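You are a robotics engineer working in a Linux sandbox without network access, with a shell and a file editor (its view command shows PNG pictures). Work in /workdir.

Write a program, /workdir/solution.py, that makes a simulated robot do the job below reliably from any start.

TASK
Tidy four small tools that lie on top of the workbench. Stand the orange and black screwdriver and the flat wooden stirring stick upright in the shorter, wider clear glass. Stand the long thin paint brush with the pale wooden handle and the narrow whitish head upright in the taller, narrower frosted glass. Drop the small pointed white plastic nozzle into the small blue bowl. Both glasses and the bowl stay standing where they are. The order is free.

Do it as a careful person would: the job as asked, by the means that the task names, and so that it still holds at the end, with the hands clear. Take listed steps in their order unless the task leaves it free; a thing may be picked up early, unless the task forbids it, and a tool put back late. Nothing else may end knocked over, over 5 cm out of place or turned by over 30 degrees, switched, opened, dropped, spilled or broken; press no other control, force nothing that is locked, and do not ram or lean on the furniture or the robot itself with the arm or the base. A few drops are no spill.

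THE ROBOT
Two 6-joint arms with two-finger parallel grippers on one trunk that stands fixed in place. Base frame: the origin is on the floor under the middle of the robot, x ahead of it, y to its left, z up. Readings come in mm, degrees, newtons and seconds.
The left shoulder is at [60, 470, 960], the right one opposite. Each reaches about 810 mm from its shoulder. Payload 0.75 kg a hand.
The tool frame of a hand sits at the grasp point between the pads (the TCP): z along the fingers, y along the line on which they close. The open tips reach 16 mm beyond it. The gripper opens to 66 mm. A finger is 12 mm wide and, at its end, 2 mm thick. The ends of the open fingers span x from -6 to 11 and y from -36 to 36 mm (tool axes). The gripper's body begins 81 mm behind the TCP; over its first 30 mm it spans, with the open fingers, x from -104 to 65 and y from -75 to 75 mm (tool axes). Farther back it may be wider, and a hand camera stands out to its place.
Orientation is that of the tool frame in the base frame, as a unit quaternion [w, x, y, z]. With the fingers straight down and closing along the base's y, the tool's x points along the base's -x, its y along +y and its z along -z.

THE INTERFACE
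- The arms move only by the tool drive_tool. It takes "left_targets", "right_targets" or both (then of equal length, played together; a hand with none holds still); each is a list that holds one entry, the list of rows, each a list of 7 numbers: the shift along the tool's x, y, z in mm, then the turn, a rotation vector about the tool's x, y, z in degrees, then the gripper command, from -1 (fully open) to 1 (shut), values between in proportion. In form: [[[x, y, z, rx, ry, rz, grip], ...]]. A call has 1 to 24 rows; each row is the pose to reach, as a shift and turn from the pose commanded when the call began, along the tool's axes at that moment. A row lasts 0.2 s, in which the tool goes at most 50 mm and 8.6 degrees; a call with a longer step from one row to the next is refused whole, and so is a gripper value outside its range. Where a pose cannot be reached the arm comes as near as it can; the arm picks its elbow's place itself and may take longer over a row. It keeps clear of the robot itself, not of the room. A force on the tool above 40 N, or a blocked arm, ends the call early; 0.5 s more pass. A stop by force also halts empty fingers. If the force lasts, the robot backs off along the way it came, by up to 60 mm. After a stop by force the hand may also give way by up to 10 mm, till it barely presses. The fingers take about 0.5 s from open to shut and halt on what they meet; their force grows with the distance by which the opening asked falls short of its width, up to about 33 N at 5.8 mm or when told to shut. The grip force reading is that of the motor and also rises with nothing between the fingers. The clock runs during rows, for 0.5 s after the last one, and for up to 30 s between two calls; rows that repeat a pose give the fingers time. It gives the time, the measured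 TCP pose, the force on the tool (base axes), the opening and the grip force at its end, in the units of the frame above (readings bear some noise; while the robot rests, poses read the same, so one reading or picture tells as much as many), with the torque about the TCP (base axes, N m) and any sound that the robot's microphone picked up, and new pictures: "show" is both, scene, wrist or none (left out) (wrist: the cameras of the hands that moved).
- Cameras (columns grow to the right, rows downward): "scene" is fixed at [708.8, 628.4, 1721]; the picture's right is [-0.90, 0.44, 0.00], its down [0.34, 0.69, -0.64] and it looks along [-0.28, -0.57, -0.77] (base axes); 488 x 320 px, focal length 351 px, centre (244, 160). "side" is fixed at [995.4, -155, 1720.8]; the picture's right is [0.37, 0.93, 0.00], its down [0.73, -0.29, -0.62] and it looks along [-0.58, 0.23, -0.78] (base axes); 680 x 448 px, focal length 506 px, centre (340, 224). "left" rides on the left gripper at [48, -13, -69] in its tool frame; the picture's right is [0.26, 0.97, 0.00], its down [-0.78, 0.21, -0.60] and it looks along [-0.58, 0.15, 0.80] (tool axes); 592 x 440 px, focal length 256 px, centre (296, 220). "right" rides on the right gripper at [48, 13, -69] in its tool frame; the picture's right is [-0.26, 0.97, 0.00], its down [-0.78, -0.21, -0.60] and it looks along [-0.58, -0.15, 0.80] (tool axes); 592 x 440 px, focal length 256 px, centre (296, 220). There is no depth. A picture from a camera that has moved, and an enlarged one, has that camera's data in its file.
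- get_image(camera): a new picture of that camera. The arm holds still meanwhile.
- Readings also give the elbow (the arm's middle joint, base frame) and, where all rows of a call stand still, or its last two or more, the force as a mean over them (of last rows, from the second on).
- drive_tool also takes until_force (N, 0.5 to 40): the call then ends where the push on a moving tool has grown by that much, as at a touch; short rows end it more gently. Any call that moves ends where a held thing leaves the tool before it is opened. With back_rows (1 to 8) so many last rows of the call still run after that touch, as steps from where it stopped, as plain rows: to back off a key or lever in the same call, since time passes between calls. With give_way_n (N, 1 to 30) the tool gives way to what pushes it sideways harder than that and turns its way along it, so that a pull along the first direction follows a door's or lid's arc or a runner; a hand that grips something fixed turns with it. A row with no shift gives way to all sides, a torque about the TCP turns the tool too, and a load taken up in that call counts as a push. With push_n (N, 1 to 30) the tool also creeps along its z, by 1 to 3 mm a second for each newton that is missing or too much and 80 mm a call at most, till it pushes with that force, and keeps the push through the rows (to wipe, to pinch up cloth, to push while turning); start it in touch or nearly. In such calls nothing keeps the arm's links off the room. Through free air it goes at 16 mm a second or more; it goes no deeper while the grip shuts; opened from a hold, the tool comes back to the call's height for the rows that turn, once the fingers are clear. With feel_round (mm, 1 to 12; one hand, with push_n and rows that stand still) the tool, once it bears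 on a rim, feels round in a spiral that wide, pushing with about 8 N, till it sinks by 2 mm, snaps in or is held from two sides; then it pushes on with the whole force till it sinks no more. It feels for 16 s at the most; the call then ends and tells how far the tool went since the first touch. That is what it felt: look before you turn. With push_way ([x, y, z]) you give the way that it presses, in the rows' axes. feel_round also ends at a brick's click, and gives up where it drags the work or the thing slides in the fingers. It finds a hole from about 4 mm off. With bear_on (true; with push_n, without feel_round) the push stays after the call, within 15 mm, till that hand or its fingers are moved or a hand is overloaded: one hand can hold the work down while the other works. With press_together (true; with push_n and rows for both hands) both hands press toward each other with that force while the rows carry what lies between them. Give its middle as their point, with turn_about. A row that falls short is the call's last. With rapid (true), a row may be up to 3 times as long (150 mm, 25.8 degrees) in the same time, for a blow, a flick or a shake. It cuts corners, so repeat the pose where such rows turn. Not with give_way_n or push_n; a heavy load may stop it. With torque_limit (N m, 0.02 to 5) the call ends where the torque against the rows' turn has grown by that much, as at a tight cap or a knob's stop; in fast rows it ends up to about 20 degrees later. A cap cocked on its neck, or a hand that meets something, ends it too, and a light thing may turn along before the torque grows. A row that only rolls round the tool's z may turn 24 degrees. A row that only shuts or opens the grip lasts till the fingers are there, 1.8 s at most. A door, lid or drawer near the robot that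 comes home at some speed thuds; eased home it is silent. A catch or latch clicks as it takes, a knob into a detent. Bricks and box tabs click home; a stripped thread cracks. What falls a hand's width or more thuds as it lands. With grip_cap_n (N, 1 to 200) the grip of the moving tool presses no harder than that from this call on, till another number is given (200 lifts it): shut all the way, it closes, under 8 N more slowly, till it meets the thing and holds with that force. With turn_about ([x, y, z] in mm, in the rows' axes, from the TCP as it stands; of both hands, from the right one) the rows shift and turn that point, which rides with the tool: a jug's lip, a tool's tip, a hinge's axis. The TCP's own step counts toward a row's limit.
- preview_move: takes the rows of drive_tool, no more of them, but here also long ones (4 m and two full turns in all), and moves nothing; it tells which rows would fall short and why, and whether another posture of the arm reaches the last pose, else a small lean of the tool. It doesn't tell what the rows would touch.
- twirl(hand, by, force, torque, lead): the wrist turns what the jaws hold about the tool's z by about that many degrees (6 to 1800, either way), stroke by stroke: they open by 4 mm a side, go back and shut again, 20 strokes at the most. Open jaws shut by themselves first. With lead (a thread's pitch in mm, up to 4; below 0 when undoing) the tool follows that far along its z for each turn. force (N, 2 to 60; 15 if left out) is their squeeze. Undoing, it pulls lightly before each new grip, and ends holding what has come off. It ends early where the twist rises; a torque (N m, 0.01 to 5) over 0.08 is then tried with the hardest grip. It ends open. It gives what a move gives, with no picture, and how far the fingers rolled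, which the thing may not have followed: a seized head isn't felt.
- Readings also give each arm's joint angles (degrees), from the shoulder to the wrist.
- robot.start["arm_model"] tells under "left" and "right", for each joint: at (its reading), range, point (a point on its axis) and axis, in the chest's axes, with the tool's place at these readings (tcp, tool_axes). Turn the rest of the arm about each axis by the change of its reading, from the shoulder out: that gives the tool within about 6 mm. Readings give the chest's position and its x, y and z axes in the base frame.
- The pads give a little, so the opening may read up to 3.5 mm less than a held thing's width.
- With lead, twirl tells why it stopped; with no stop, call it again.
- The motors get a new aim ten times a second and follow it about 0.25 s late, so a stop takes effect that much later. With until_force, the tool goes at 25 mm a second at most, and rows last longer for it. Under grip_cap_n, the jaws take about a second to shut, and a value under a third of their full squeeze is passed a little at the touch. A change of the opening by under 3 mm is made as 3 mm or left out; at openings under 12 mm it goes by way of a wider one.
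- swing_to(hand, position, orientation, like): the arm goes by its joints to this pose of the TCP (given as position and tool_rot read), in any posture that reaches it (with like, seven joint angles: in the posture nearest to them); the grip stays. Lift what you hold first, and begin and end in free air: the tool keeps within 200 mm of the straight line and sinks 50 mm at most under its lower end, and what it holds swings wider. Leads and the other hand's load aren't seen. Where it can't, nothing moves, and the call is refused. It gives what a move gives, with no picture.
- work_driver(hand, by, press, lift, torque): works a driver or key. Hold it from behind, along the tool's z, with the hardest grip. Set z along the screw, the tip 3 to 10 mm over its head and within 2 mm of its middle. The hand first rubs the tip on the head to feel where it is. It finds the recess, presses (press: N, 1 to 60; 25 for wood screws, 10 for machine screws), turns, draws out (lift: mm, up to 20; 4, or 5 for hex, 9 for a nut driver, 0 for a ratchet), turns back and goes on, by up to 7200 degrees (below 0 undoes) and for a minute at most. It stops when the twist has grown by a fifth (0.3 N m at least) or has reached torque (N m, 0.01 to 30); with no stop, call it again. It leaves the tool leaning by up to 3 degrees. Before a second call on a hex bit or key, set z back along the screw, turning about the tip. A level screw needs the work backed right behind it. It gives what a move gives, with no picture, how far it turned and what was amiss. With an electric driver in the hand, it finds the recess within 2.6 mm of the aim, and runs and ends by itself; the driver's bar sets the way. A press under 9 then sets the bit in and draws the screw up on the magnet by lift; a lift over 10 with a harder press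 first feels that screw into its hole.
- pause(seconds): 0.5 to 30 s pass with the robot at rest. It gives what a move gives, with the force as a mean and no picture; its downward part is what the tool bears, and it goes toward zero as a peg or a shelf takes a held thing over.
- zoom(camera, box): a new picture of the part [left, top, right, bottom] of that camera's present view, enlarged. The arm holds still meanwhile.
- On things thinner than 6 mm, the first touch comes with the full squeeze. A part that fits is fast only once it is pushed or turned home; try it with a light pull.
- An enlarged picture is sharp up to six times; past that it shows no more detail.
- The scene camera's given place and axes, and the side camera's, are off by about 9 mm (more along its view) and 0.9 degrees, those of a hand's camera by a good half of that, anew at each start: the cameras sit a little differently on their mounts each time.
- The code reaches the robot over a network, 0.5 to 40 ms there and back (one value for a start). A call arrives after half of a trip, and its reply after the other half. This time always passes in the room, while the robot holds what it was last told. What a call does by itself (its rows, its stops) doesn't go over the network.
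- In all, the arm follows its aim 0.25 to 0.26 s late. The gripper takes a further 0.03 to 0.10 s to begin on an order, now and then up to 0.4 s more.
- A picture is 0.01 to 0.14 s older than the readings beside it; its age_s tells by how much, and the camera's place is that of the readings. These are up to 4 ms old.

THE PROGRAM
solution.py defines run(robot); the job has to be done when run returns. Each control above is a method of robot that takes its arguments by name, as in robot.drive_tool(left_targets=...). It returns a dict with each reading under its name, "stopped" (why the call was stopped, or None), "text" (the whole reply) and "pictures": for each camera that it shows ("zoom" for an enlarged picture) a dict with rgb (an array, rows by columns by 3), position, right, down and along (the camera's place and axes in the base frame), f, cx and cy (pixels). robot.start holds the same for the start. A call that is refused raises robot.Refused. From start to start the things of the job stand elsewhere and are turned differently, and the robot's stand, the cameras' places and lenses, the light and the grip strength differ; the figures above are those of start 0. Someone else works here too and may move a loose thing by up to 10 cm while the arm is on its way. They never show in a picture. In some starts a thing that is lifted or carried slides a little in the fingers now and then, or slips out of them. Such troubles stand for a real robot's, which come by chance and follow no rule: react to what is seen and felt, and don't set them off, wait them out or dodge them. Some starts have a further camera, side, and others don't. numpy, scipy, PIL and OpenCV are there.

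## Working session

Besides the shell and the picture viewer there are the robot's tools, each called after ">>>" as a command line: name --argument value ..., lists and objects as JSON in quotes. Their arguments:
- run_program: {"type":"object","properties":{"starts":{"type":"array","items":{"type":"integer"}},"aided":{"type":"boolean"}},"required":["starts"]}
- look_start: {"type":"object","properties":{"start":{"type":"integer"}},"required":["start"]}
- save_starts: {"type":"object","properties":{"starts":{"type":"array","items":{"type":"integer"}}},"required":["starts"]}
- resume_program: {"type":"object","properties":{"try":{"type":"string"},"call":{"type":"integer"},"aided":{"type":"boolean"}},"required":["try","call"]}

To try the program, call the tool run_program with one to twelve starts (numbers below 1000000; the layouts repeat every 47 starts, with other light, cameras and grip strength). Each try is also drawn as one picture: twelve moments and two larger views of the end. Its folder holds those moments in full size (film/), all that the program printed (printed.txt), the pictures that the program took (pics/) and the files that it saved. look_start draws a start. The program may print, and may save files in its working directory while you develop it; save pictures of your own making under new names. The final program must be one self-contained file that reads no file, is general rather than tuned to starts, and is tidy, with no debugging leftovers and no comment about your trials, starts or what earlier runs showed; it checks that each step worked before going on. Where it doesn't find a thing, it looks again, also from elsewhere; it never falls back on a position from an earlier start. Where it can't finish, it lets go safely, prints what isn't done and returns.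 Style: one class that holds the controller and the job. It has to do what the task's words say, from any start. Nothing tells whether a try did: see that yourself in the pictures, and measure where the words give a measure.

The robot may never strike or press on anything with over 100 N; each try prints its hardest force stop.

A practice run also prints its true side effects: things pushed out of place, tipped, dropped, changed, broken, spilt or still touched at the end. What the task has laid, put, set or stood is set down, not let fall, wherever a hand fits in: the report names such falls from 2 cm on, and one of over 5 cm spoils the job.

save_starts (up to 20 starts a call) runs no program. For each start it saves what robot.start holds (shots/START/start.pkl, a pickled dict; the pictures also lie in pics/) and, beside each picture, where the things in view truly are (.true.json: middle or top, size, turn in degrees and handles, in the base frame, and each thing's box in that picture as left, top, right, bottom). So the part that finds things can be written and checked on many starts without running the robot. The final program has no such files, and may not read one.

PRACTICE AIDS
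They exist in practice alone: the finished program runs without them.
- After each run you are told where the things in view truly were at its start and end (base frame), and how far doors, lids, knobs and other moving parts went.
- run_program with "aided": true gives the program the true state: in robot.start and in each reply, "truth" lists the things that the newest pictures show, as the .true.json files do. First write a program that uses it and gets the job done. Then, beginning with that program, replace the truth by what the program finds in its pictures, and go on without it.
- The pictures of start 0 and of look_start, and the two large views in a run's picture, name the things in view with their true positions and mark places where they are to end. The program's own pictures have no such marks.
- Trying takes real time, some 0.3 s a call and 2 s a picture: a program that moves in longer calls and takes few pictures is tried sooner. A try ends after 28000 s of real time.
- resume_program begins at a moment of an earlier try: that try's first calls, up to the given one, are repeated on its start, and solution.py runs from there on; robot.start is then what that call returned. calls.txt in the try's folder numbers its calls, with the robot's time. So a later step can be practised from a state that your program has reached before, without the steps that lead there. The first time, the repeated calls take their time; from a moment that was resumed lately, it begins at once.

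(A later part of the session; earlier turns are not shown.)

>>> run_program --starts '[1411,1414,1417,1420,1423,1427,1431,1436,1440,1444]' --aided true

```text
start 1411: the program ran to its end; ended at 387 s after 362 calls; force stops 0; side effects: none; picture: runs/025_start1411/film.png
truly, at the start (base frame, mm): sash brush middle [410.0, 354.0, 923.0], turned -178.0 degrees; frosted glass middle [579.0, 246.0, 938.0], turned 22.0 degrees; cross screwdriver middle [363.0, 238.0, 895.0], turned -19.0 degrees; drinking glass middle [462.0, 104.0, 929.0], turned -79.0 degrees; stirring stick middle [432.0, -10.0, 882.0], turned 175.0 degrees; cartridge nozzle middle [543.0, -144.0, 887.0], turned -127.0 degrees; small bowl middle [662.0, -176.0, 902.0], turned 80.0 degrees; cordless driver bit middle [370.0, 412.0, 908.0], turned to -0.5 degrees (shut 0.0, open 360.0); cordless driver direction switch middle [496.0, 398.0, 907.0], slid to 0.0 (shut 0.0, open 14.0); cordless driver trigger middle [447.0, 476.0, 909.0], slid to -0.0 (shut 0.0, open 8.0); cordless driver middle [459.0, 485.0, 909.0], turned -170.0 degrees
truly, at the end (base frame, mm): sash brush middle [597.0, 252.0, 1027.0], turned 109.0 degrees; frosted glass middle [579.0, 246.0, 938.0], turned 22.0 degrees; cross screwdriver middle [464.0, 107.0, 993.0], turned 173.0 degrees; drinking glass middle [462.0, 104.0, 929.0], turned -79.0 degrees; stirring stick middle [429.0, 107.0, 1032.0], turned 177.0 degrees; cartridge nozzle middle [655.0, -168.0, 892.0], turned 176.0 degrees; small bowl middle [662.0, -176.0, 902.0], turned 80.0 degrees; cordless driver bit middle [370.0, 412.0, 908.0], turned to -0.5 degrees (shut 0.0, open 360.0); cordless driver trigger middle [447.0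, 476.0, 909.0], slid to -0.0 (shut 0.0, open 8.0); cordless driver middle [459.0, 485.0, 909.0], turned -170.0 degrees; battery pack A middle [457.0, 593.0, 911.0], turned -170.0 degrees; cordless driver direction switch middle [496.0, 398.0, 907.0], slid to 0.0 (shut 0.0, open 14.0)
truly, parts that move: cordless driver bit turns from 0 (shut) to 360 (open) degrees: -0.5 at the start, -0.5 to -0.5 on the way, -0.5 at the end; cordless driver direction switch slides from 0 (shut) to 14 (open) mm: 0 at the start, 0 to 0 on the way, 0 at the end; cordless driver trigger slides from 0 (shut) to 8 (open) mm: -0 at the start, -0 to -0 on the way, -0 at the end; battery pack A latch turns from 0 (shut) to 60 (open) degrees: 0 at the start, 0 to 0 on the way, 0 at the end; heat gun switch slides from 0 (shut) to 14 (open) mm: 0 at the start, 0 to 0 on the way, 0 at the end
the nozzle is in the bowl
the screwdriver is in the clear glass
the stick is in the clear glass
the brush is in the frosted glass

start 1414: the program ran to its end; ended at 1092 s after 498 calls; force stops 0; side effects: stirring stick is still touched; picture: runs/025_start1414/film.png
truly, at the start (base frame, mm): sash brush middle [459.0, 310.0, 922.0], turned -178.0 degrees; frosted glass middle [569.0, 239.0, 938.0], turned 2.0 degrees; cross screwdriver middle [474.0, 127.0, 895.0], turned -153.0 degrees; drinking glass middle [636.0, 13.0, 929.0], turned 12.0 degrees; stirring stick middle [475.0, -63.0, 882.0], turned 0.0 degrees; cartridge nozzle middle [562.0, -115.0, 887.0], turned -165.0 degrees; small bowl middle [734.0, -149.0, 902.0], turned 77.0 degrees; cordless driver bit middle [420.0, 362.0, 908.0], turned to -0.5 degrees (shut 0.0, open 360.0); cordless driver direction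 switch middle [546.0, 348.0, 907.0], slid to 0.0 (shut 0.0, open 14.0)
truly, at the end (base frame, mm): sash brush middle [551.0, 247.0, 1027.0], turned 120.0 degrees; frosted glass middle [569.0, 239.0, 938.0], turned 1.0 degrees; cross screwdriver middle [635.0, 20.0, 993.0], turned 137.0 degrees; drinking glass middle [636.0, 13.0, 929.0], turned 12.0 degrees; stirring stick middle [249.0, 10.0, 870.0], turned -7.0 degrees; cartridge nozzle middle [728.0, -152.0, 892.0], turned -172.0 degrees; small bowl middle [734.0, -149.0, 902.0], turned 77.0 degrees; cordless driver bit middle [420.0, 362.0, 908.0], turned to -0.5 degrees (shut 0.0, open 360.0); cordless driver trigger middle [497.0, 426.0, 909.0], slid to -0.0 (shut 0.0, open 8.0); battery pack A middle [507.0, 543.0, 911.0], turned -170.0 degrees; cordless driver middle [509.0, 435.0, 909.0], turned -170.0 degrees; battery pack A latch middle [547.0, 553.0, 911.0], turned to 0.0 degrees (shut 0.0, open 60.0); cordless driver direction switch middle [546.0, 348.0, 907.0], slid to 0.0 (shut 0.0, open 14.0)
truly, parts that move: cordless driver bit turns from 0 (shut) to 360 (open) degrees: -0.5 at the start, -0.5 to -0.5 on the way, -0.5 at the end; cordless driver direction switch slides from 0 (shut) to 14 (open) mm: 0 at the start, 0 to 0 on the way, 0 at the end; cordless driver trigger slides from 0 (shut) to 8 (open) mm: -0 at the start, -0 to -0 on the way, -0 at the end; battery pack A latch turns from 0 (shut) to 60 (open) degrees: 0 at the start, 0 to 0 on the way, 0 at the end; heat gun switch slides from 0 (shut) to 14 (open) mm: 0 at the start, 0 to 0 on the way, 0 at the end
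the right hand was stopped: stopped in row 12 (right hand): the held thing left the tool; the commanded pose is now the measured one
looking again for stick
looking again for stick
looking again for stick
looking again for stick
looking again for stick
looking again for stick
looking again for stick
looking again for stick
looking again for stick
looking again for stick
looking again for stick
looking again for stick
looking again for stick
looking again for stick
looking again for stick
looking again for stick
looking again for stick
looking again for stick
looking again for stick
looking again for stick
looking again for stick
looking again for stick
looking again for stick
looking again for stick
looking again for stick
looking again for stick
looking again for stick
looking again for stick
looking again for stick
looking again for stick
looking again for stick
looking again for stick
the nozzle is in the bowl
the screwdriver is in the clear glass
not done: the stick
the brush is in the frosted glass

start 1417: the program ran to its end; ended at 348 s after 289 calls; force stops 0; side effects: none; picture: runs/025_start1417/film.png
truly, at the start (base frame, mm): sash brush middle [409.0, 360.0, 922.0], turned -178.0 degrees; frosted glass middle [628.0, 295.0, 938.0], turned -47.0 degrees; cross screwdriver middle [363.0, 178.0, 895.0], turned -49.0 degrees; drinking glass middle [588.0, 158.0, 929.0], turned -77.0 degrees; stirring stick middle [500.0, -32.0, 882.0], turned -175.0 degrees; cartridge nozzle middle [346.0, -144.0, 887.0], turned 0.0 degrees; small bowl middle [505.0, -162.0, 902.0], turned 59.0 degrees; cordless driver bit middle [370.0, 412.0, 908.0], turned to -0.5 degrees (shut 0.0, open 360.0); cordless driver direction switch middle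 [496.0, 398.0, 907.0], slid to 0.0 (shut 0.0, open 14.0); cordless driver trigger middle [447.0, 476.0, 909.0], slid to -0.0 (shut 0.0, open 8.0); cordless driver middle [459.0, 485.0, 909.0], turned -170.0 degrees
truly, at the end (base frame, mm): sash brush middle [647.0, 291.0, 1028.0], turned 42.0 degrees; frosted glass middle [628.0, 295.0, 938.0], turned -47.0 degrees; cross screwdriver middle [590.0, 161.0, 993.0], turned -175.0 degrees; drinking glass middle [588.0, 158.0, 929.0], turned -77.0 degrees; stirring stick middle [551.0, 169.0, 1029.0], turned 163.0 degrees; cartridge nozzle middle [518.0, -171.0, 888.0], turned -111.0 degrees; small bowl middle [505.0, -162.0, 902.0], turned 59.0 degrees; cordless driver bit middle [370.0, 412.0, 908.0], turned to -0.5 degrees (shut 0.0, open 360.0); cordless driver trigger middle [447.0, 476.0, 909.0], slid to -0.0 (shut 0.0, open 8.0); cordless driver middle [459.0, 485.0, 909.0], turned -170.0 degrees; battery pack A middle [457.0, 593.0, 911.0], turned -170.0 degrees; cordless driver direction switch middle [496.0, 398.0, 907.0], slid to 0.0 (shut 0.0, open 14.0); battery pack A latch middle [497.0, 603.0, 911.0], turned to 0.0 degrees (shut 0.0, open 60.0)
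truly, parts that move: cordless driver bit turns from 0 (shut) to 360 (open) degrees: -0.5 at the start, -0.5 to -0.5 on the way, -0.5 at the end; cordless driver direction switch slides from 0 (shut) to 14 (open) mm: 0 at the start, 0 to 0 on the way, 0 at the end; cordless driver trigger slides from 0 (shut) to 8 (open) mm: -0 at the start, -0 to -0 on the way, -0 at the end; battery pack A latch turns from 0 (shut) to 60 (open) degrees: 0 at the start, 0 to 0 on the way, 0 at the end; heat gun switch slides from 0 (shut) to 14 (open) mm: 0 at the start, 0 to 0 on the way, 0 at the end
the nozzle is in the bowl
the screwdriver is in the clear glass
the stick is in the clear glass
the brush is in the frosted glass

start 1420: the program ran to its end; ended at 398 s after 383 calls; force stops 0; side effects: none; picture: runs/025_start1420/film.png
truly, at the start (base frame, mm): sash brush middle [459.0, 410.0, 922.0], turned -178.0 degrees; frosted glass middle [597.0, 292.0, 938.0], turned -169.0 degrees; cross screwdriver middle [396.0, 175.0, 895.0], turned 71.0 degrees; drinking glass middle [533.0, 133.0, 929.0], turned -121.0 degrees; stirring stick middle [520.0, 40.0, 882.0], turned 0.0 degrees; cartridge nozzle middle [494.0, -107.0, 887.0], turned -10.0 degrees; small bowl middle [608.0, -103.0, 902.0], turned 1.0 degrees; cordless driver bit middle [420.0, 462.0, 908.0], turned to -0.5 degrees (shut 0.0, open 360.0)
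truly, at the end (base frame, mm): sash brush middle [610.0, 306.0, 1027.0], turned 44.0 degrees; frosted glass middle [597.0, 292.0, 938.0], turned -169.0 degrees; cross screwdriver middle [534.0, 133.0, 993.0], turned -171.0 degrees; drinking glass middle [533.0, 133.0, 929.0], turned -121.0 degrees; stirring stick middle [494.0, 126.0, 1029.0], turned 8.0 degrees; cartridge nozzle middle [598.0, -112.0, 889.0], turned 152.0 degrees; small bowl middle [608.0, -103.0, 902.0], turned 1.0 degrees; cordless driver bit middle [420.0, 462.0, 908.0], turned to -0.5 degrees (shut 0.0, open 360.0); cordless driver trigger middle [497.0, 526.0, 909.0], slid to -0.0 (shut 0.0, open 8.0); cordless driver middle [509.0, 535.0, 909.0], turned -170.0 degrees; cordless driver direction switch middle [546.0, 448.0, 907.0], slid to 0.0 (shut 0.0, open 14.0); battery pack A middle [507.0, 643.0, 911.0], turned -170.0 degrees
truly, parts that move: cordless driver bit turns from 0 (shut) to 360 (open) degrees: -0.5 at the start, -0.5 to -0.5 on the way, -0.5 at the end; cordless driver trigger slides from 0 (shut) to 8 (open) mm: -0 at the start, -0 to -0 on the way, -0 at the end; cordless driver direction switch slides from 0 (shut) to 14 (open) mm: 0 at the start, 0 to 0 on the way, 0 at the end; battery pack A latch turns from 0 (shut) to 60 (open) degrees: 0 at the start, 0 to 0 on the way, 0 at the end; heat gun switch slides from 0 (shut) to 14 (open) mm: 0 at the start, 0 to 0 on the way, 0 at the end
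looking again for nozzle
looking again for nozzle
the nozzle is in the bowl
the screwdriver is in the clear glass
the stick is in the clear glass
the brush is in the frosted glass

start 1423: the program ran to its end; ended at 360 s after 358 calls; force stops 0; side effects: none; picture: runs/025_start1423/film.png
truly, at the start (base frame, mm): sash brush middle [459.0, 360.0, 922.0], turned -178.0 degrees; frosted glass middle [598.0, 259.0, 938.0], turned -55.0 degrees; cross screwdriver middle [400.0, 136.0, 895.0], turned 149.0 degrees; drinking glass middle [650.0, 80.0, 929.0], turned -14.0 degrees; stirring stick middle [520.0, -10.0, 882.0], turned 0.0 degrees; cartridge nozzle middle [408.0, -100.0, 887.0], turned -34.0 degrees; small bowl middle [593.0, -147.0, 902.0], turned -2.0 degrees; cordless driver bit middle [420.0, 412.0, 908.0], turned to -0.5 degrees (shut 0.0, open 360.0); cordless driver direction switch middle [546.0, 398.0, 907.0], slid to 0.0 (shut 0.0, open 14.0); cordless driver trigger middle [497.0, 476.0, 909.0], slid to -0.0 (shut 0.0, open 8.0); cordless driver middle [509.0, 485.0, 909.0], turned -170.0 degrees
truly, at the end (base frame, mm): sash brush middle [581.0, 268.0, 1028.0], turned 119.0 degrees; frosted glass middle [598.0, 259.0, 938.0], turned -55.0 degrees; cross screwdriver middle [650.0, 81.0, 993.0], turned 170.0 degrees; drinking glass middle [650.0, 80.0, 929.0], turned -14.0 degrees; stirring stick middle [625.0, 106.0, 1031.0], turned -46.0 degrees; cartridge nozzle middle [601.0, -147.0, 891.0], turned -134.0 degrees; small bowl middle [593.0, -147.0, 902.0], turned -2.0 degrees; cordless driver bit middle [420.0, 412.0, 908.0], turned to -0.5 degrees (shut 0.0, open 360.0); cordless driver trigger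 middle [497.0, 476.0, 909.0], slid to -0.0 (shut 0.0, open 8.0); cordless driver middle [509.0, 485.0, 909.0], turned -170.0 degrees; battery pack A middle [507.0, 593.0, 911.0], turned -170.0 degrees; cordless driver direction switch middle [546.0, 398.0, 907.0], slid to 0.0 (shut 0.0, open 14.0); battery pack A latch middle [547.0, 603.0, 911.0], turned to 0.0 degrees (shut 0.0, open 60.0)
truly, parts that move: cordless driver bit turns from 0 (shut) to 360 (open) degrees: -0.5 at the start, -0.5 to -0.5 on the way, -0.5 at the end; cordless driver direction switch slides from 0 (shut) to 14 (open) mm: 0 at the start, 0 to 0 on the way, 0 at the end; cordless driver trigger slides from 0 (shut) to 8 (open) mm: -0 at the start, -0 to -0 on the way, -0 at the end; battery pack A latch turns from 0 (shut) to 60 (open) degrees: 0 at the start, 0 to 0 on the way, 0 at the end; heat gun switch slides from 0 (shut) to 14 (open) mm: 0 at the start, 0 to 0 on the way, 0 at the end
the nozzle is in the bowl
the screwdriver is in the clear glass
the stick is in the clear glass
the brush is in the frosted glass

start 1427: the program ran to its end; ended at 554 s after 471 calls; force stops 0; side effects: none; picture: runs/025_start1427/film.png
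truly, at the start (base frame, mm): sash brush middle [456.0, 311.0, 922.0], turned 178.0 degrees; frosted glass middle [614.0, 208.0, 938.0], turned 84.0 degrees; cross screwdriver middle [487.0, 71.0, 895.0], turned -79.0 degrees; drinking glass middle [580.0, 4.0, 929.0], turned -86.0 degrees; stirring stick middle [520.0, -60.0, 882.0], turned 0.0 degrees; cartridge nozzle middle [543.0, -238.0, 887.0], turned 118.0 degrees; small bowl middle [685.0, -193.0, 902.0], turned -72.0 degrees; cordless driver bit middle [420.0, 362.0, 908.0], turned to -0.5 degrees (shut 0.0, open 360.0)
truly, at the end (base frame, mm): sash brush middle [608.0, 227.0, 1027.0], turned 103.0 degrees; frosted glass middle [614.0, 208.0, 938.0], turned 84.0 degrees; cross screwdriver middle [594.0, 20.0, 993.0], turned 64.0 degrees; drinking glass middle [580.0, 4.0, 929.0], turned -86.0 degrees; stirring stick middle [548.0, -16.0, 1030.0], turned 29.0 degrees; cartridge nozzle middle [687.0, -195.0, 891.0], turned -154.0 degrees; small bowl middle [696.0, -195.0, 902.0], turned -69.0 degrees; cordless driver bit middle [420.0, 362.0, 908.0], turned to -0.5 degrees (shut 0.0, open 360.0); cordless driver trigger middle [497.0, 426.0, 909.0], slid to -0.0 (shut 0.0, open 8.0); battery pack A middle [507.0, 543.0, 911.0], turned -170.0 degrees; cordless driver middle [509.0, 435.0, 909.0], turned -170.0 degrees; battery pack A latch middle [547.0, 553.0, 911.0], turned to 0.0 degrees (shut 0.0, open 60.0); cordless driver direction switch middle [546.0, 348.0, 907.0], slid to 0.0 (shut 0.0, open 14.0)
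truly, parts that move: cordless driver bit turns from 0 (shut) to 360 (open) degrees: -0.5 at the start, -0.5 to -0.5 on the way, -0.5 at the end; cordless driver trigger slides from 0 (shut) to 8 (open) mm: -0 at the start, -0 to -0 on the way, -0 at the end; battery pack A latch turns from 0 (shut) to 60 (open) degrees: 0 at the start, 0 to 0 on the way, 0 at the end; cordless driver direction switch slides from 0 (shut) to 14 (open) mm: 0 at the start, 0 to 0 on the way, 0 at the end; heat gun switch slides from 0 (shut) to 14 (open) mm: 0 at the start, 0 to 0 on the way, 0 at the end
the nozzle has been moved
the left hand was stopped: stopped in row 5 (left hand): the held thing left the tool; the commanded pose is now the measured one
the nozzle has been moved
looking again for brush
the nozzle has been moved
the nozzle is in the bowl
the screwdriver is in the clear glass
the stick is in the clear glass
the brush is in the frosted glass

start 1431: the program ran to its end; ended at 359 s after 354 calls; force stops 0; side effects: none; picture: runs/025_start1431/film.png
truly, at the start (base frame, mm): sash brush middle [409.0, 360.0, 922.0], turned -178.0 degrees; frosted glass middle [477.0, 244.0, 938.0], turned 20.0 degrees; cross screwdriver middle [470.0, 150.0, 895.0], turned 0.0 degrees; drinking glass middle [548.0, 67.0, 929.0], turned -42.0 degrees; stirring stick middle [374.0, -15.0, 882.0], turned -177.0 degrees; cartridge nozzle middle [405.0, -168.0, 887.0], turned 74.0 degrees; small bowl middle [669.0, -152.0, 902.0], turned -59.0 degrees; cordless driver bit middle [370.0, 412.0, 908.0], turned to -0.5 degrees (shut 0.0, open 360.0); cordless driver direction switch middle [496.0, 398.0, 907.0], slid to 0.0 (shut 0.0, open 14.0); cordless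 driver middle [459.0, 485.0, 909.0], turned -170.0 degrees
truly, at the end (base frame, mm): sash brush middle [484.0, 263.0, 1027.0], turned 119.0 degrees; frosted glass middle [477.0, 244.0, 938.0], turned 20.0 degrees; cross screwdriver middle [548.0, 64.0, 993.0], turned 151.0 degrees; drinking glass middle [548.0, 67.0, 929.0], turned -42.0 degrees; stirring stick middle [511.0, 71.0, 1030.0], turned 172.0 degrees; cartridge nozzle middle [666.0, -149.0, 891.0], turned 171.0 degrees; small bowl middle [669.0, -152.0, 902.0], turned -59.0 degrees; cordless driver bit middle [370.0, 412.0, 908.0], turned to -0.5 degrees (shut 0.0, open 360.0); cordless driver middle [459.0, 485.0, 909.0], turned -170.0 degrees; battery pack A middle [457.0, 593.0, 911.0], turned -170.0 degrees; cordless driver direction switch middle [496.0, 398.0, 907.0], slid to 0.0 (shut 0.0, open 14.0); battery pack A latch middle [497.0, 603.0, 911.0], turned to 0.0 degrees (shut 0.0, open 60.0)
truly, parts that move: cordless driver bit turns from 0 (shut) to 360 (open) degrees: -0.5 at the start, -0.5 to -0.5 on the way, -0.5 at the end; cordless driver direction switch slides from 0 (shut) to 14 (open) mm: 0 at the start, 0 to 0 on the way, 0 at the end; battery pack A latch turns from 0 (shut) to 60 (open) degrees: 0 at the start, 0 to 0 on the way, 0 at the end; cordless driver trigger slides from 0 (shut) to 8 (open) mm: -0 at the start, -0 to -0 on the way, -0 at the end; heat gun switch slides from 0 (shut) to 14 (open) mm: 0 at the start, 0 to 0 on the way, 0 at the end
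the nozzle is in the bowl
the screwdriver is in the clear glass
the stick is in the clear glass
the brush is in the frosted glass

start 1436: the program ran to its end; ended at 354 s after 304 calls; force stops 0; side effects: none; picture: runs/025_start1436/film.png
truly, at the start (base frame, mm): sash brush middle [409.0, 360.0, 922.0], turned -178.0 degrees; frosted glass middle [607.0, 266.0, 938.0], turned -149.0 degrees; cross screwdriver middle [465.0, 253.0, 895.0], turned -80.0 degrees; drinking glass middle [401.0, 60.0, 929.0], turned -108.0 degrees; stirring stick middle [470.0, -10.0, 882.0], turned 0.0 degrees; cartridge nozzle middle [398.0, -129.0, 887.0], turned -132.0 degrees; small bowl middle [554.0, -138.0, 902.0], turned -49.0 degrees; cordless driver bit middle [370.0, 412.0, 908.0], turned to -0.5 degrees (shut 0.0, open 360.0); cordless driver direction switch middle [496.0, 398.0, 907.0], slid to 0.0 (shut 0.0, open 14.0); cordless driver trigger middle [447.0, 476.0, 909.0], slid to -0.0 (shut 0.0, open 8.0); cordless driver middle [459.0, 485.0, 909.0], turned -170.0 degrees
truly, at the end (base frame, mm): sash brush middle [589.0, 259.0, 1027.0], turned 104.0 degrees; frosted glass middle [607.0, 266.0, 938.0], turned -149.0 degrees; cross screwdriver middle [404.0, 62.0, 993.0], turned 177.0 degrees; drinking glass middle [401.0, 60.0, 929.0], turned -108.0 degrees; stirring stick middle [362.0, 68.0, 1028.0], turned -10.0 degrees; cartridge nozzle middle [560.0, -149.0, 889.0], turned -112.0 degrees; small bowl middle [554.0, -138.0, 902.0], turned -49.0 degrees; cordless driver bit middle [370.0, 412.0, 908.0], turned to -0.5 degrees (shut 0.0, open 360.0); cordless driver trigger middle [447.0, 476.0, 909.0], slid to -0.0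 (shut 0.0, open 8.0); cordless driver middle [459.0, 485.0, 909.0], turned -170.0 degrees; battery pack A middle [457.0, 593.0, 911.0], turned -170.0 degrees; cordless driver direction switch middle [496.0, 398.0, 907.0], slid to 0.0 (shut 0.0, open 14.0)
truly, parts that move: cordless driver bit turns from 0 (shut) to 360 (open) degrees: -0.5 at the start, -0.5 to -0.5 on the way, -0.5 at the end; cordless driver direction switch slides from 0 (shut) to 14 (open) mm: 0 at the start, 0 to 0 on the way, 0 at the end; cordless driver trigger slides from 0 (shut) to 8 (open) mm: -0 at the start, -0 to -0 on the way, -0 at the end; battery pack A latch turns from 0 (shut) to 60 (open) degrees: 0 at the start, 0 to 0 on the way, 0 at the end; heat gun switch slides from 0 (shut) to 14 (open) mm: 0 at the start, 0 to 0 on the way, 0 at the end
the nozzle is in the bowl
the screwdriver is in the clear glass
the stick is in the clear glass
the brush is in the frosted glass

start 1440: the program ran to its end; ended at 350 s after 320 calls; force stops 0; side effects: none; picture: runs/025_start1440/film.png
truly, at the start (base frame, mm): sash brush middle [460.0, 310.0, 922.0], turned -178.0 degrees; frosted glass middle [609.0, 269.0, 938.0], turned 25.0 degrees; cross screwdriver middle [454.0, 94.0, 895.0], turned 0.0 degrees; drinking glass middle [495.0, 27.0, 929.0], turned -89.0 degrees; stirring stick middle [520.0, -60.0, 882.0], turned 0.0 degrees; cartridge nozzle middle [462.0, -163.0, 887.0], turned 4.0 degrees; small bowl middle [637.0, -194.0, 902.0], turned 22.0 degrees; cordless driver bit middle [420.0, 362.0, 908.0], turned to -0.5 degrees (shut 0.0, open 360.0)
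truly, at the end (base frame, mm): sash brush middle [590.0, 270.0, 1027.0], turned 114.0 degrees; frosted glass middle [609.0, 269.0, 938.0], turned 25.0 degrees; cross screwdriver middle [509.0, 43.0, 993.0], turned 64.0 degrees; drinking glass middle [495.0, 27.0, 929.0], turned -89.0 degrees; stirring stick middle [462.0, 4.0, 1029.0], turned 38.0 degrees; cartridge nozzle middle [622.0, -187.0, 891.0], turned -138.0 degrees; small bowl middle [637.0, -194.0, 902.0], turned 22.0 degrees; cordless driver bit middle [420.0, 362.0, 908.0], turned to -0.5 degrees (shut 0.0, open 360.0); cordless driver trigger middle [497.0, 426.0, 909.0], slid to -0.0 (shut 0.0, open 8.0); battery pack A middle [507.0, 543.0, 911.0], turned -170.0 degrees; cordless driver middle [510.0, 434.0, 909.0], turned -170.0 degrees; battery pack A latch middle [548.0, 553.0, 911.0], turned to 0.0 degrees (shut 0.0, open 60.0); cordless driver direction switch middle [546.0, 348.0, 907.0], slid to 0.0 (shut 0.0, open 14.0)
truly, parts that move: cordless driver bit turns from 0 (shut) to 360 (open) degrees: -0.5 at the start, -0.5 to -0.5 on the way, -0.5 at the end; cordless driver trigger slides from 0 (shut) to 8 (open) mm: -0 at the start, -0 to -0 on the way, -0 at the end; battery pack A latch turns from 0 (shut) to 60 (open) degrees: 0 at the start, 0 to 0 on the way, 0 at the end; cordless driver direction switch slides from 0 (shut) to 14 (open) mm: 0 at the start, 0 to 0 on the way, 0 at the end; heat gun switch slides from 0 (shut) to 14 (open) mm: 0 at the start, 0 to 0 on the way, 0 at the end
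the nozzle is in the bowl
the screwdriver is in the clear glass
the stick is in the clear glass
the brush is in the frosted glass

start 1444: the program ran to its end; ended at 364 s after 347 calls; force stops 0; side effects: none; picture: runs/025_start1444/film.png
truly, at the start (base frame, mm): sash brush middle [359.0, 360.0, 922.0], turned -178.0 degrees; frosted glass middle [535.0, 281.0, 938.0], turned 104.0 degrees; cross screwdriver middle [434.0, 184.0, 895.0], turned 171.0 degrees; drinking glass middle [379.0, 59.0, 929.0], turned 178.0 degrees; stirring stick middle [420.0, -10.0, 882.0], turned 0.0 degrees; cartridge nozzle middle [302.0, -66.0, 887.0], turned 51.0 degrees; small bowl middle [576.0, -112.0, 902.0], turned 15.0 degrees; cordless driver bit middle [320.0, 412.0, 908.0], turned to -0.5 degrees (shut 0.0, open 360.0); cordless driver direction switch middle [446.0, 398.0, 907.0], slid to 0.0 (shut 0.0, open 14.0); cordless driver trigger middle [397.0, 476.0, 909.0], slid to -0.0 (shut 0.0, open 8.0); cordless driver middle [409.0, 485.0, 909.0], turned -170.0 degrees
truly, at the end (base frame, mm): sash brush middle [552.0, 291.0, 1027.0], turned 104.0 degrees; frosted glass middle [535.0, 281.0, 938.0], turned 104.0 degrees; cross screwdriver middle [382.0, 61.0, 993.0], turned 177.0 degrees; drinking glass middle [379.0, 59.0, 929.0], turned 178.0 degrees; stirring stick middle [340.0, 68.0, 1029.0], turned -11.0 degrees; cartridge nozzle middle [579.0, -121.0, 893.0], turned -67.0 degrees; small bowl middle [576.0, -112.0, 902.0], turned 15.0 degrees; cordless driver bit middle [320.0, 412.0, 908.0], turned to -0.5 degrees (shut 0.0, open 360.0); cordless driver trigger middle [397.0, 476.0, 909.0], slid to -0.0 (shut 0.0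, open 8.0); cordless driver middle [409.0, 485.0, 909.0], turned -170.0 degrees; battery pack A middle [407.0, 593.0, 911.0], turned -170.0 degrees; cordless driver direction switch middle [446.0, 398.0, 907.0], slid to 0.0 (shut 0.0, open 14.0); battery pack A latch middle [447.0, 603.0, 911.0], turned to 0.0 degrees (shut 0.0, open 60.0)
truly, parts that move: cordless driver bit turns from 0 (shut) to 360 (open) degrees: -0.5 at the start, -0.5 to -0.5 on the way, -0.5 at the end; cordless driver direction switch slides from 0 (shut) to 14 (open) mm: 0 at the start, 0 to 0 on the way, 0 at the end; cordless driver trigger slides from 0 (shut) to 8 (open) mm: -0 at the start, -0 to -0 on the way, -0 at the end; battery pack A latch turns from 0 (shut) to 60 (open) degrees: 0 at the start, 0 to 0 on the way, 0 at the end; heat gun switch slides from 0 (shut) to 14 (open) mm: 0 at the start, 0 to 0 on the way, 0 at the end
the nozzle is in the bowl
the screwdriver is in the clear glass
the stick is in the clear glass
the brush is in the frosted glass
```

View /workdir/runs/025_start1414/film.png

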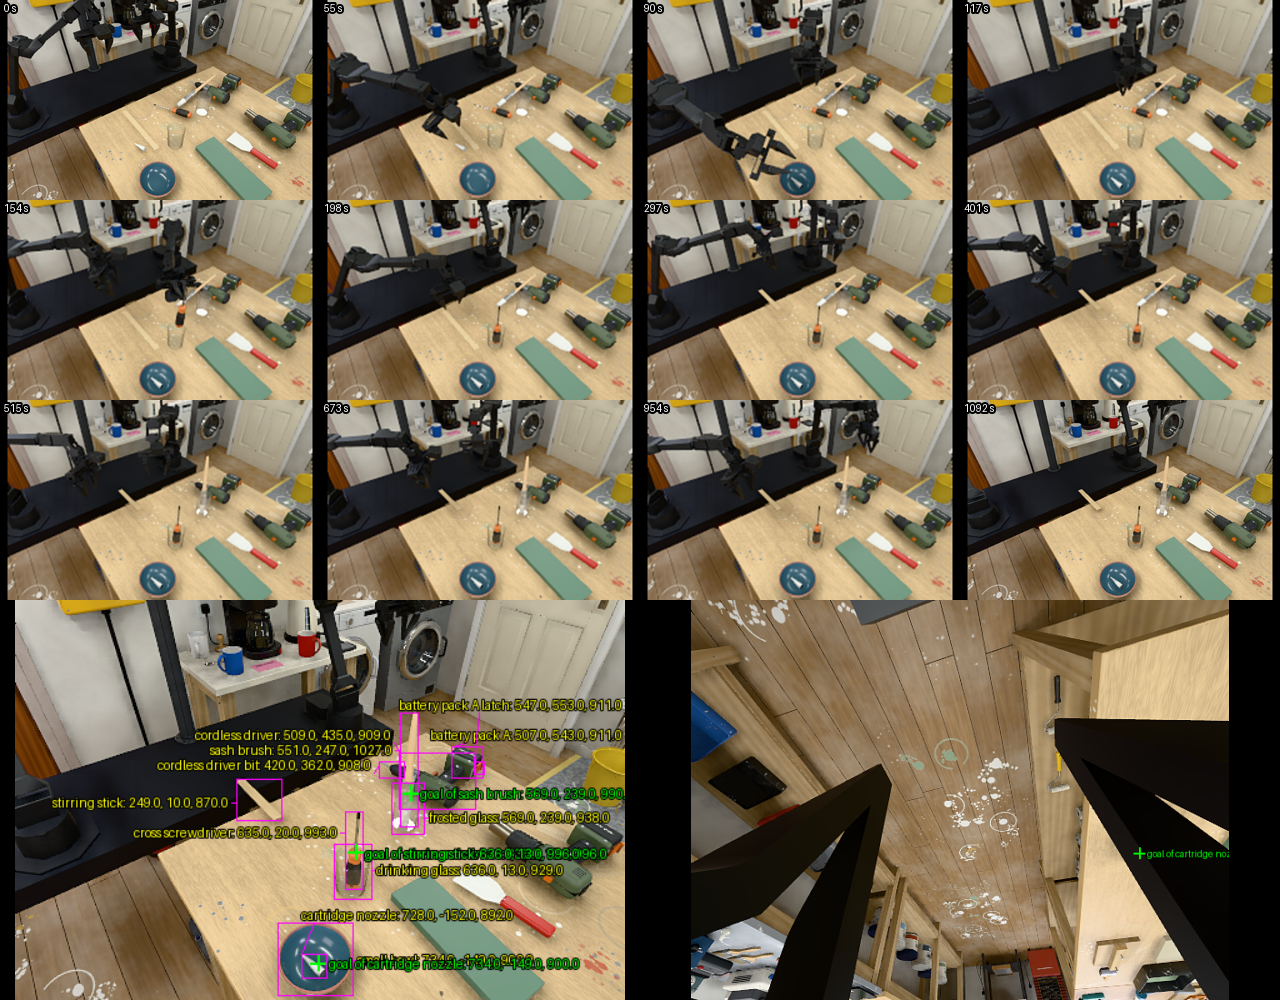

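```bash
cd /workdir; n=$(grep -n "PICK stick" runs/025_start1414/dev.log | head -1 | cut -d: -f1); sed -n "$((n-2)),$((n+48))p" runs/025_start1414/dev.log | cut -c1-220; ls runs/025_start1414/film
```

```text
[191 t194 c54]   travel left [ 250.  470. 1200.] q [ -0.  -25.2  86.7   0.  118.4  -0. ] free 65
[191 t194 c55] plan stick ('right', np.float64(2.1), 'at', array([ 14.5,   0. , 177.6]), 'z', [-0.98, -0.0, -0.17], 'x', [-0.2, 0.0, 1.0], False, array([0., 0., 0.]))
[191 t194 c55] PICK stick
[192 t198 c55]   travel right [424.7 -62.5 982.9] q [50.2 36.6 50.4 -5.7 87.2 49.7] free 65
[195 t200 c55]   settle right 2 [-0.3  0.2  5.9] [ 0.1 -0.5 -0.8] 0.2 F [-0.4 -0.3  3.5] trim [ 0.   0.6  0.1 -0.3  0.1 -0.1]
[196 t200 c55]   align right True err [-0.7 -1.9  0.7] [ 1.1  4.  -2. ]
[198 t200 c55]   has_moved stick False 21 q0.75/s2.3 [-0.7 -0.8  0.2] 3
[198 t200 c55]   has_moved clear glass False  q0.63/s2.0 [-0.2  0.3 -0.1] 3
[200 t204 c55]   settle right 1 [ 1.6 -1.   1.3] [ 0.1 -0.6 -0.5] 0.2 F [-13.5 -16.2  -2.1] trim [ 0.1  0.8  0.  -0.5  0.2  0.2]
[201 t204 c56]   align right True err [-0.7 -1.8  0.6] [ 1.3  3.3 -1.7]
[203 t204 c56]   has_moved stick False 22 q0.69/s2.1 [ 1.   0.6 -0.1] 3
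[204 t205 c56]   grip right 48 -> 48.0 0.0 tcp [432.1 -65.4 930. ]
[205 t207 c56]   settle right 0 [-0.2 -0.7  3.9] [-0.2 -0.7  3.9] 0.3 F [-2.3 -0.4 10.8] trim [ 0.1  0.8  0.  -0.5  0.2  0.2]
[206 t208 c56]   grip right 0 -> 22.8 33.5 tcp [441.8 -64.1 897.7]
[208 t211 c56]   align right True err [-0.7 -1.8  0.7] [ 1.2  3.5 -1.1]
[210 t211 c56]   load True 23 iic q 0.52 d [ 2. -0. -2.] [ 0. -0.  1.] foot [-35. -80.  95.] err [ 6. -2. -0.] w22.8
[210 t211 c56] PUT
[211 t215 c57]   travel left [ 449.   134.3 1106.9] q [ 43.2  17.4  60.4  -6.4  80.5 -11.4] free 65
[214 t215 c57]   align left True err [-1.4  1.7 -1.2] [0.3 2.9 1.4]
[215 t215 c57]   has_moved clear glass False  q0.64/s2.5 [-0.  -0.3 -0.2] 3
[216 t219 c58] >>> the right hand was stopped: stopped in row 12 (right hand): the held thing left the tool; the commanded pose is now the measured one
[217 t221 c58]   grip right 48 -> 47.9 0.1 tcp [ 453.4  -65.9 1188.4]
[219 t226 c58]   travel left [ 250.  470. 1200.] q [ -0.  -25.2  86.7   0.  118.4  -0. ] free 65
[220 t229 c58]   travel right [ 250. -470. 1200.] q [  0.  -25.2  86.7   0.  118.4   0. ] free 65
[221 t231 c58]   grip right 66.0 -> 65.9 0.1 tcp [ 249.6 -468.4 1200.5]
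[235 t234 c58]   travel left [ 316.9  249.2 1083.2] q [ 43.9 -18.2 107.5  -6.   68.6  33.1] free 65
[236 t234 c58]   align left True err [-1.6  0.1 -0.9] [-1.9  3.   1.2]
[237 t237 c58]   travel right [ 352.7 -208.9 1088. ] q [41.9 -5.2 92.5 -0.4 75.   6.5] free 65
[238 t237 c59]   align right True err [ 0.5 -2.   0.7] [-0.1 -0.1 -2.6]
[238 t237 c59] find bowl True   q0.85/s2.7 err [ 1. -1. -0.] tilt 0 true [734.0, -149.0, 902.0] tilt 0 z [880.0, 924.0]
[238 t237 c59] find frosted glass True   q0.61/s2.6 err [ 3. -0. -1.] tilt 0 true [569.0, 239.0, 938.0] tilt 0 z [880.0, 995.0]
[238 t237 c59] find clear glass True   q0.63/s2.5 err [ 3. -0. -1.] tilt 0 true [636.0, 13.0, 929.0] tilt 0 z [880.0, 978.0]
[238 t237 c59] find brush True   q0.71/s2.8 err [ 2. -0.  1.] tilt 75 true [460.0, 310.0, 922.0] tilt 75 z [871.0, 973.0]
[238 t237 c60] find screwdriver True done 24 q0.66/s2.9 err [ 6. -4.  1.] tilt 0 true [635.0, 20.0, 993.0] tilt 93 z [891.0, 1096.0]
[238 t237 c66] find stick False  25 q0.02/s2.9 q-0.00/s3.0 q0.30/s2.6 q0.25/s2.7 q0.20/s2.5 q0.23/s2.8   true [250.0, 10.0, 870.0] tilt 166 z [833.0, 907.0]
[238 t237 c66] find nozzle True done 26 q0.76/s3.9 err [ 5. -3.  4.] tilt 91 true [728.0, -152.0, 892.0] tilt 1 z [884.0, 900.0]
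[238 t237 c66] >>> looking again for stick
[239 t247 c67]   travel left [ 414.1   73.8 1082. ] q [48.3 22.6 56.5 -0.2 81.5 27. ] free 65
[240 t247 c67]   align left True err [-1.7  0.3 -1.3] [-0.7  1.5  1.8]
[241 t249 c67]   travel right [ 423.9 -138.3 1077.6] q [44.5 15.4 67.9 -5.3 80.1 -9.3] free 65
[242 t249 c67]   align right True err [ 0.9 -1.9  0.7] [ 0.  -0.7 -2.5]
[242 t249 c76] find stick False  27 q-0.01/s4.3 q0.00/s4.3 q0.26/s3.8 q0.23/s3.7 q0.22/s4.2 q0.17/s3.8   true [250.0, 10.0, 870.0] tilt 166 z [833.0, 907.0]
[242 t249 c76] >>> looking again for stick
[243 t260 c76]   travel left [ 410.5  120.7 1089.8] q [ 46.5  14.3  67.7  -4.   78.8 -16. ] free 65
[244 t260 c76]   align left True err [-1.3  1.8 -1.2] [1.  3.1 1.6]
[245 t262 c76]   travel right [ 407.  -168.4 1080.8] q [39.5  9.6 75.2  3.5 80.   3.3] free 65
[246 t262 c76]   align right True err [ 0.6 -2.   0.6] [-0.2 -0.1 -2.2]
[246 t262 c88] find stick False  28 q0.01/s5.7 q0.01/s5.7 q0.24/s5.1 q0.29/s5.2 q0.23/s5.0 q0.27/s5.0   true [250.0, 10.0, 870.0] tilt 166 z [833.0, 907.0]
[246 t262 c88] >>> looking again for stick
[247 t276 c88]   travel left [ 430.3  491.3 1096.2] q [ -6.5   1.6  81.4   5.9  95.7 -97.7] free 65
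[248 t276 c88]   align left True err [ 1.5  2.8 -1.8] [3.4 0.9 0.4]
00_0s.png
01_55s.png
02_90s.png
03_117s.png
04_154s.png
05_198s.png
06_297s.png
07_401s.png
08_515s.png
09_673s.png
10_954s.png
11_1092s.png
```

```bash
cd /workdir; for f in runs/0{12,13,14,15,16,17,18,19,20,21,25}_*/dev.log; do grep -q "left the tool\|slipped" $f && { echo "== $f"; awk '/PICK/{p=$0} /grip (left|right) 0 /{g=$0} /left the tool|slipped/{print p; print g; print substr($0,1,110); getline; print}' $f | cut -c1-150; }; done; ls -d runs/0{12,13,14,15,16,17,18,19,20,21,25}_* | wc -l
```

```text
== runs/013_start10/dev.log
[110 t123 c41] PICK screwdriver
[126 t142 c43]   grip left 0 -> 4.8 30.1 tcp [410.2 194.5 897.2]
[127 t144 c43] >>> the left hand was stopped: stopped in row 6 (left hand): the held thing left the tool; the 
[128 t145 c43]   grip left 28 -> 28.2 0.0 tcp [415.9 215.9 943.6]
[237 t246 c62] PICK stick
[256 t264 c64]   grip left 0 -> 23.0 30.6 tcp [487.8  40.6 896.8]
[257 t267 c64] >>> the left hand was stopped: stopped in row 9 (left hand): the held thing left the tool; the 
[258 t268 c64]   grip left 48 -> 47.7 0.0 tcp [440.1  37.8 961. ]
== runs/014_start51/dev.log
[84 t121 c33] PICK nozzle
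[94 t134 c34]   grip right 0 -> 14.6 12.5 tcp [ 577.6 -110.9  902.7]
[95 t137 c34] >>> the right hand was stopped: stopped in row 9 (right hand): the held thing left the tool; the
[96 t138 c34]   grip right 40 -> 40.0 0.1 tcp [ 554.5 -134.   984.1]
== runs/014_start56/dev.log
[212 t254 c58] PICK stick
[225 t268 c59]   grip right 0 -> 22.9 32.1 tcp [550.5 -90.9 897.7]
[226 t271 c59] >>> the right hand was stopped: stopped in row 7 (right hand): the held thing left the tool; th
[227 t272 c59]   grip right 48 -> 47.6 0.0 tcp [ 546.8 -125.7  948.7]
[242 t296 c65] PICK stick
[256 t310 c66]   grip right 0 -> 22.9 32.6 tcp [548.9 -90.7 898. ]
[257 t313 c66] >>> the right hand was stopped: stopped in row 8 (right hand): the held thing left the tool; th
[258 t314 c66]   grip right 48 -> 47.8 0.1 tcp [ 540.4 -130.8  954.8]
== runs/015_start19/dev.log
[136 t187 c48] PICK screwdriver
[149 t206 c50]   grip left 0 -> 5.1 31.4 tcp [399.8 214.6 898.6]
[150 t208 c50] >>> the left hand was stopped: stopped in row 9 (left hand): the held thing left the tool; the 
[151 t209 c50]   grip left 28 -> 28.1 0.0 tcp [428.4 228.2 973.8]
== runs/015_start23/dev.log
[158 t258 c91] PICK stick
[172 t274 c93]   grip left 0 -> 22.7 31.9 tcp [435.6  -9.5 898.8]
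[173 t276 c93] >>> the left hand was stopped: stopped in row 7 (left hand): the held thing left the tool; the 
[174 t278 c93]   grip left 48 -> 47.7 0.1 tcp [400.8  -6.  950.8]
[287 t436 c132] PICK stick
[304 t454 c133]   grip left 0 -> 22.7 31.7 tcp [430.3 -31.6 898.5]
[305 t456 c133] >>> the left hand was stopped: stopped in row 9 (left hand): the held thing left the tool; the
[306 t458 c133]   grip left 48 -> 48.3 0.1 tcp [374.6 -28.8 958.7]
== runs/015_start63/dev.log
[109 t146 c40] PICK screwdriver
[124 t163 c41]   grip left 0 -> 5.0 33.2 tcp [477.6 161.6 895.3]
[131 t172 c42] >>> the left hand was stopped: stopped in row 4 (left hand): the held thing left the tool; the 
[132 t174 c42]   grip left 28 -> 28.1 0.0 tcp [ 430.   184.8 1024.2]
[226 t278 c56] PICK stick
[240 t294 c57]   grip left 0 -> 22.9 32.9 tcp [411.8 -13.4 897.9]
[241 t296 c57] >>> the left hand was stopped: stopped in row 8 (left hand): the held thing left the tool; the 
[242 t298 c57]   grip left 48 -> 47.5 0.1 tcp [372.7 -10.3 954. ]
== runs/016_start24/dev.log
[91 t115 c37] PICK screwdriver
[106 t130 c39]   grip left 0 -> 4.8 28.9 tcp [388.5  81.3 899. ]
[107 t132 c39] >>> the left hand was stopped: stopped in row 6 (left hand): the held thing left the tool; the 
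[108 t133 c39]   grip left 28 -> 28.1 0.0 tcp [371.4  69.2 945.8]
== runs/016_start33/dev.log
[190 t208 c71] PICK screwdriver
[203 t226 c73]   grip left 0 -> 5.2 24.9 tcp [368.3 229.  900.9]
[204 t228 c73] >>> the left hand was stopped: stopped in row 9 (left hand): the held thing left the tool; the 
[205 t230 c73]   grip left 28 -> 28.1 0.2 tcp [380.  252.8 984.2]
== runs/017_start27/dev.log
[183 t197 c56] PICK stick
[197 t212 c58]   grip left 0 -> 22.7 32.1 tcp [421.1  -8.1 899.4]
[198 t215 c58] >>> the left hand was stopped: stopped in row 6 (left hand): the held thing left the tool; the 
[199 t216 c58]   grip left 48 -> 47.9 0.1 tcp [387.   -6.4 951.4]
== runs/019_start940/dev.log
[67 t105 c39] PICK screwdriver
[80 t120 c40]   grip left 0 -> 5.3 19.9 tcp [454.8  62.6 898.6]
[81 t122 c40] >>> the left hand was stopped: stopped in row 5 (left hand): the held thing left the tool; the c
[82 t124 c40]   grip left 28 -> 28.0 0.1 tcp [449.9  72.  945.2]
[165 t226 c56] PICK stick
[178 t240 c57]   grip right 0 -> 23.2 20.4 tcp [518.7 -73.1 898.3]
[179 t242 c57] >>> the right hand was stopped: stopped in row 9 (right hand): the held thing left the tool; th
[180 t244 c57]   grip right 48 -> 47.8 0.0 tcp [488.6 -70.8 970.3]
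== runs/019_start942/dev.log
[148 t197 c49] PICK stick
[159 t211 c50]   grip left 0 -> 22.8 29.8 tcp [396.7  75.3 897.9]
[160 t213 c50] >>> the left hand was stopped: stopped in row 6 (left hand): the held thing left the tool; the 
[161 t215 c50]   grip left 48 -> 47.8 0.0 tcp [395.6  87.5 955.3]
== runs/019_start951/dev.log
[78 t111 c38] PICK screwdriver
[89 t124 c39]   grip left 0 -> 5.1 30.9 tcp [440.7 130.1 899.8]
[90 t127 c39] >>> the left hand was stopped: stopped in row 9 (left hand): the held thing left the tool; the c
[91 t129 c39]   grip left 28 -> 28.1 0.0 tcp [405.7 140.3 977.2]
[222 t259 c66] PICK screwdriver
[233 t273 c68]   grip left 0 -> 5.1 30.8 tcp [474.2 124.8 900.5]
[234 t275 c68] >>> the left hand was stopped: stopped in row 7 (left hand): the held thing left the tool; the 
[235 t277 c68]   grip left 28 -> 28.1 0.1 tcp [449.3 135.3 955.2]
== runs/025_start1414/dev.log
[191 t194 c55] PICK stick
[206 t208 c56]   grip right 0 -> 22.8 33.5 tcp [441.8 -64.1 897.7]
[216 t219 c58] >>> the right hand was stopped: stopped in row 12 (right hand): the held thing left the tool; t
[217 t221 c58]   grip right 48 -> 47.9 0.1 tcp [ 453.4  -65.9 1188.4]
== runs/025_start1427/dev.log
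[51 t82 c40] PICK screwdriver
[68 t99 c42]   grip left 0 -> 4.9 27.0 tcp [489.   56.5 901.5]
[69 t101 c42] >>> the left hand was stopped: stopped in row 5 (left hand): the held thing left the tool; the c
[70 t103 c42]   grip left 28 -> 27.9 0.0 tcp [469.9  59.5 949.5]
81
```

View /workdir/runs/025_start1414/v023_load.jpg

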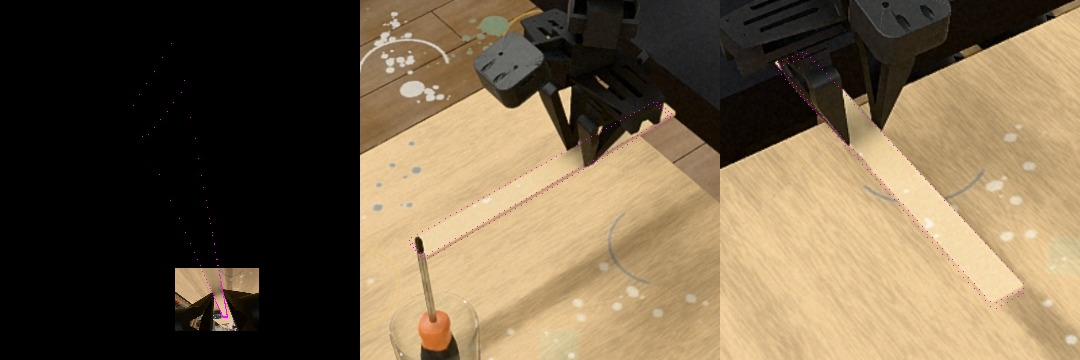

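```bash
cd /workdir; sed -n 205,219p runs/025_start1414/calls.txt | cut -c1-700; grep -n "^21[0-7] \|^20[5-9] " runs/025_start1414/force.txt; cat dev/mkresume.py; sed -n 1,175p dev/src/10_geometry.py | grep -n "def eased" -A22
```

```text
205 207.1 s drive_tool
206 208.4 s drive_tool
207 210.9 s drive_tool
208 210.9 s get_image
209 211.2 s zoom
210 211.2 s zoom
211 214.7 s drive_tool
212 214.7 s zoom
213 214.8 s zoom
214 214.8 s get_image
215 215.1 s zoom
216 219.2 s drive_tool
217 220.7 s drive_tool
218 222.4 s drive_tool
219 225.6 s drive_tool
83:205 right 49.0 41.2 0.0 58.9 -7.2 75.3 50.2 -2.3 -0.4 10.8 0
84:206 right 48.9 41.2 0.0 59.0 -7.2 74.8 50.2 6.3 9.3 14.0 0
85:207 right 50.5 36.8 0.0 49.9 -7.3 88.8 50.4 -3.7 -3.0 -8.6 0
86:211 left 43.1 16.9 0.0 60.4 -6.2 80.6 -11.4 -12.1 12.7 -8.5 0
87:216 right 36.4 19.5 0.0 51.5 29.0 70.9 68.9 -0.3 -0.8 -0.3 1
88:217 right 36.4 19.5 0.0 51.5 28.9 70.9 68.9 3.8 3.0 3.3 0
"""append a resume shim to the dev build: mkresume.py FIND.pkl LAYOUT name,name(done)"""
import sys,pickle,numpy as np
from common import load
th=pickle.load(open(sys.argv[1],'rb'))['things']; st=load(int(sys.argv[2]))[0]; done=sys.argv[3].split(',')
open('/workdir/solution.py','a').write(f'''
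def run(robot):
    spy=Spy.__new__(Spy); spy.r=robot; spy.Refused=robot.Refused
    spy.start={{"arm_model":{st['arm_model']!r},"chest position":{list(st['chest position'])!r},**robot.pause(seconds=0.5)}}
    spy.start['pictures']={{c:robot.get_image(camera=c)['pictures'][c] for c in ('scene','left','right')}}
    T=Tidier(spy); T.things={{k:np.array(v) for k,v in { {k:th[k].tolist() for k in done}!r}.items()}}; T.handled=set(T.things); T.delivered=set(T.things)
    try: T.run()
    except BaseException: say(traceback.format_exc()); raise
''')
163:def eased(waypoints, arm, speed):
164-    """Rows of joint angles through the waypoints, starting and ending gently."""
165-    dense = np.concatenate([np.linspace(a, b, 12, endpoint=False) for a, b in zip(waypoints, waypoints[1:])]
166-                           + [waypoints[-1:]])
167-    tools = forward(arm, dense)[0]
168-    turns = norm(turn_of(np.swapaxes(tools[:-1, :3, :3], 1, 2) @ tools[1:, :3, :3]))
169-    steps = np.max([norm(np.diff(tools[:, :3, 3], axis=0)) / speed, turns * 5.5 / speed,
170-                    np.abs(np.diff(dense, axis=0)).max(1) * 4 / speed], 0)
171-    covered = np.concatenate([[0], np.cumsum(steps + 1e-6)])
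172-    pace = np.ones(int(covered[-1]) + 1 + 2 * (covered[-1] > 1))
173-    pace[[0, -1]] = 0.4
174-    marks = np.cumsum(pace) / pace.sum() * covered[-1]
175-    return np.stack([np.interp(marks, covered, column) for column in dense.T], -1)
```

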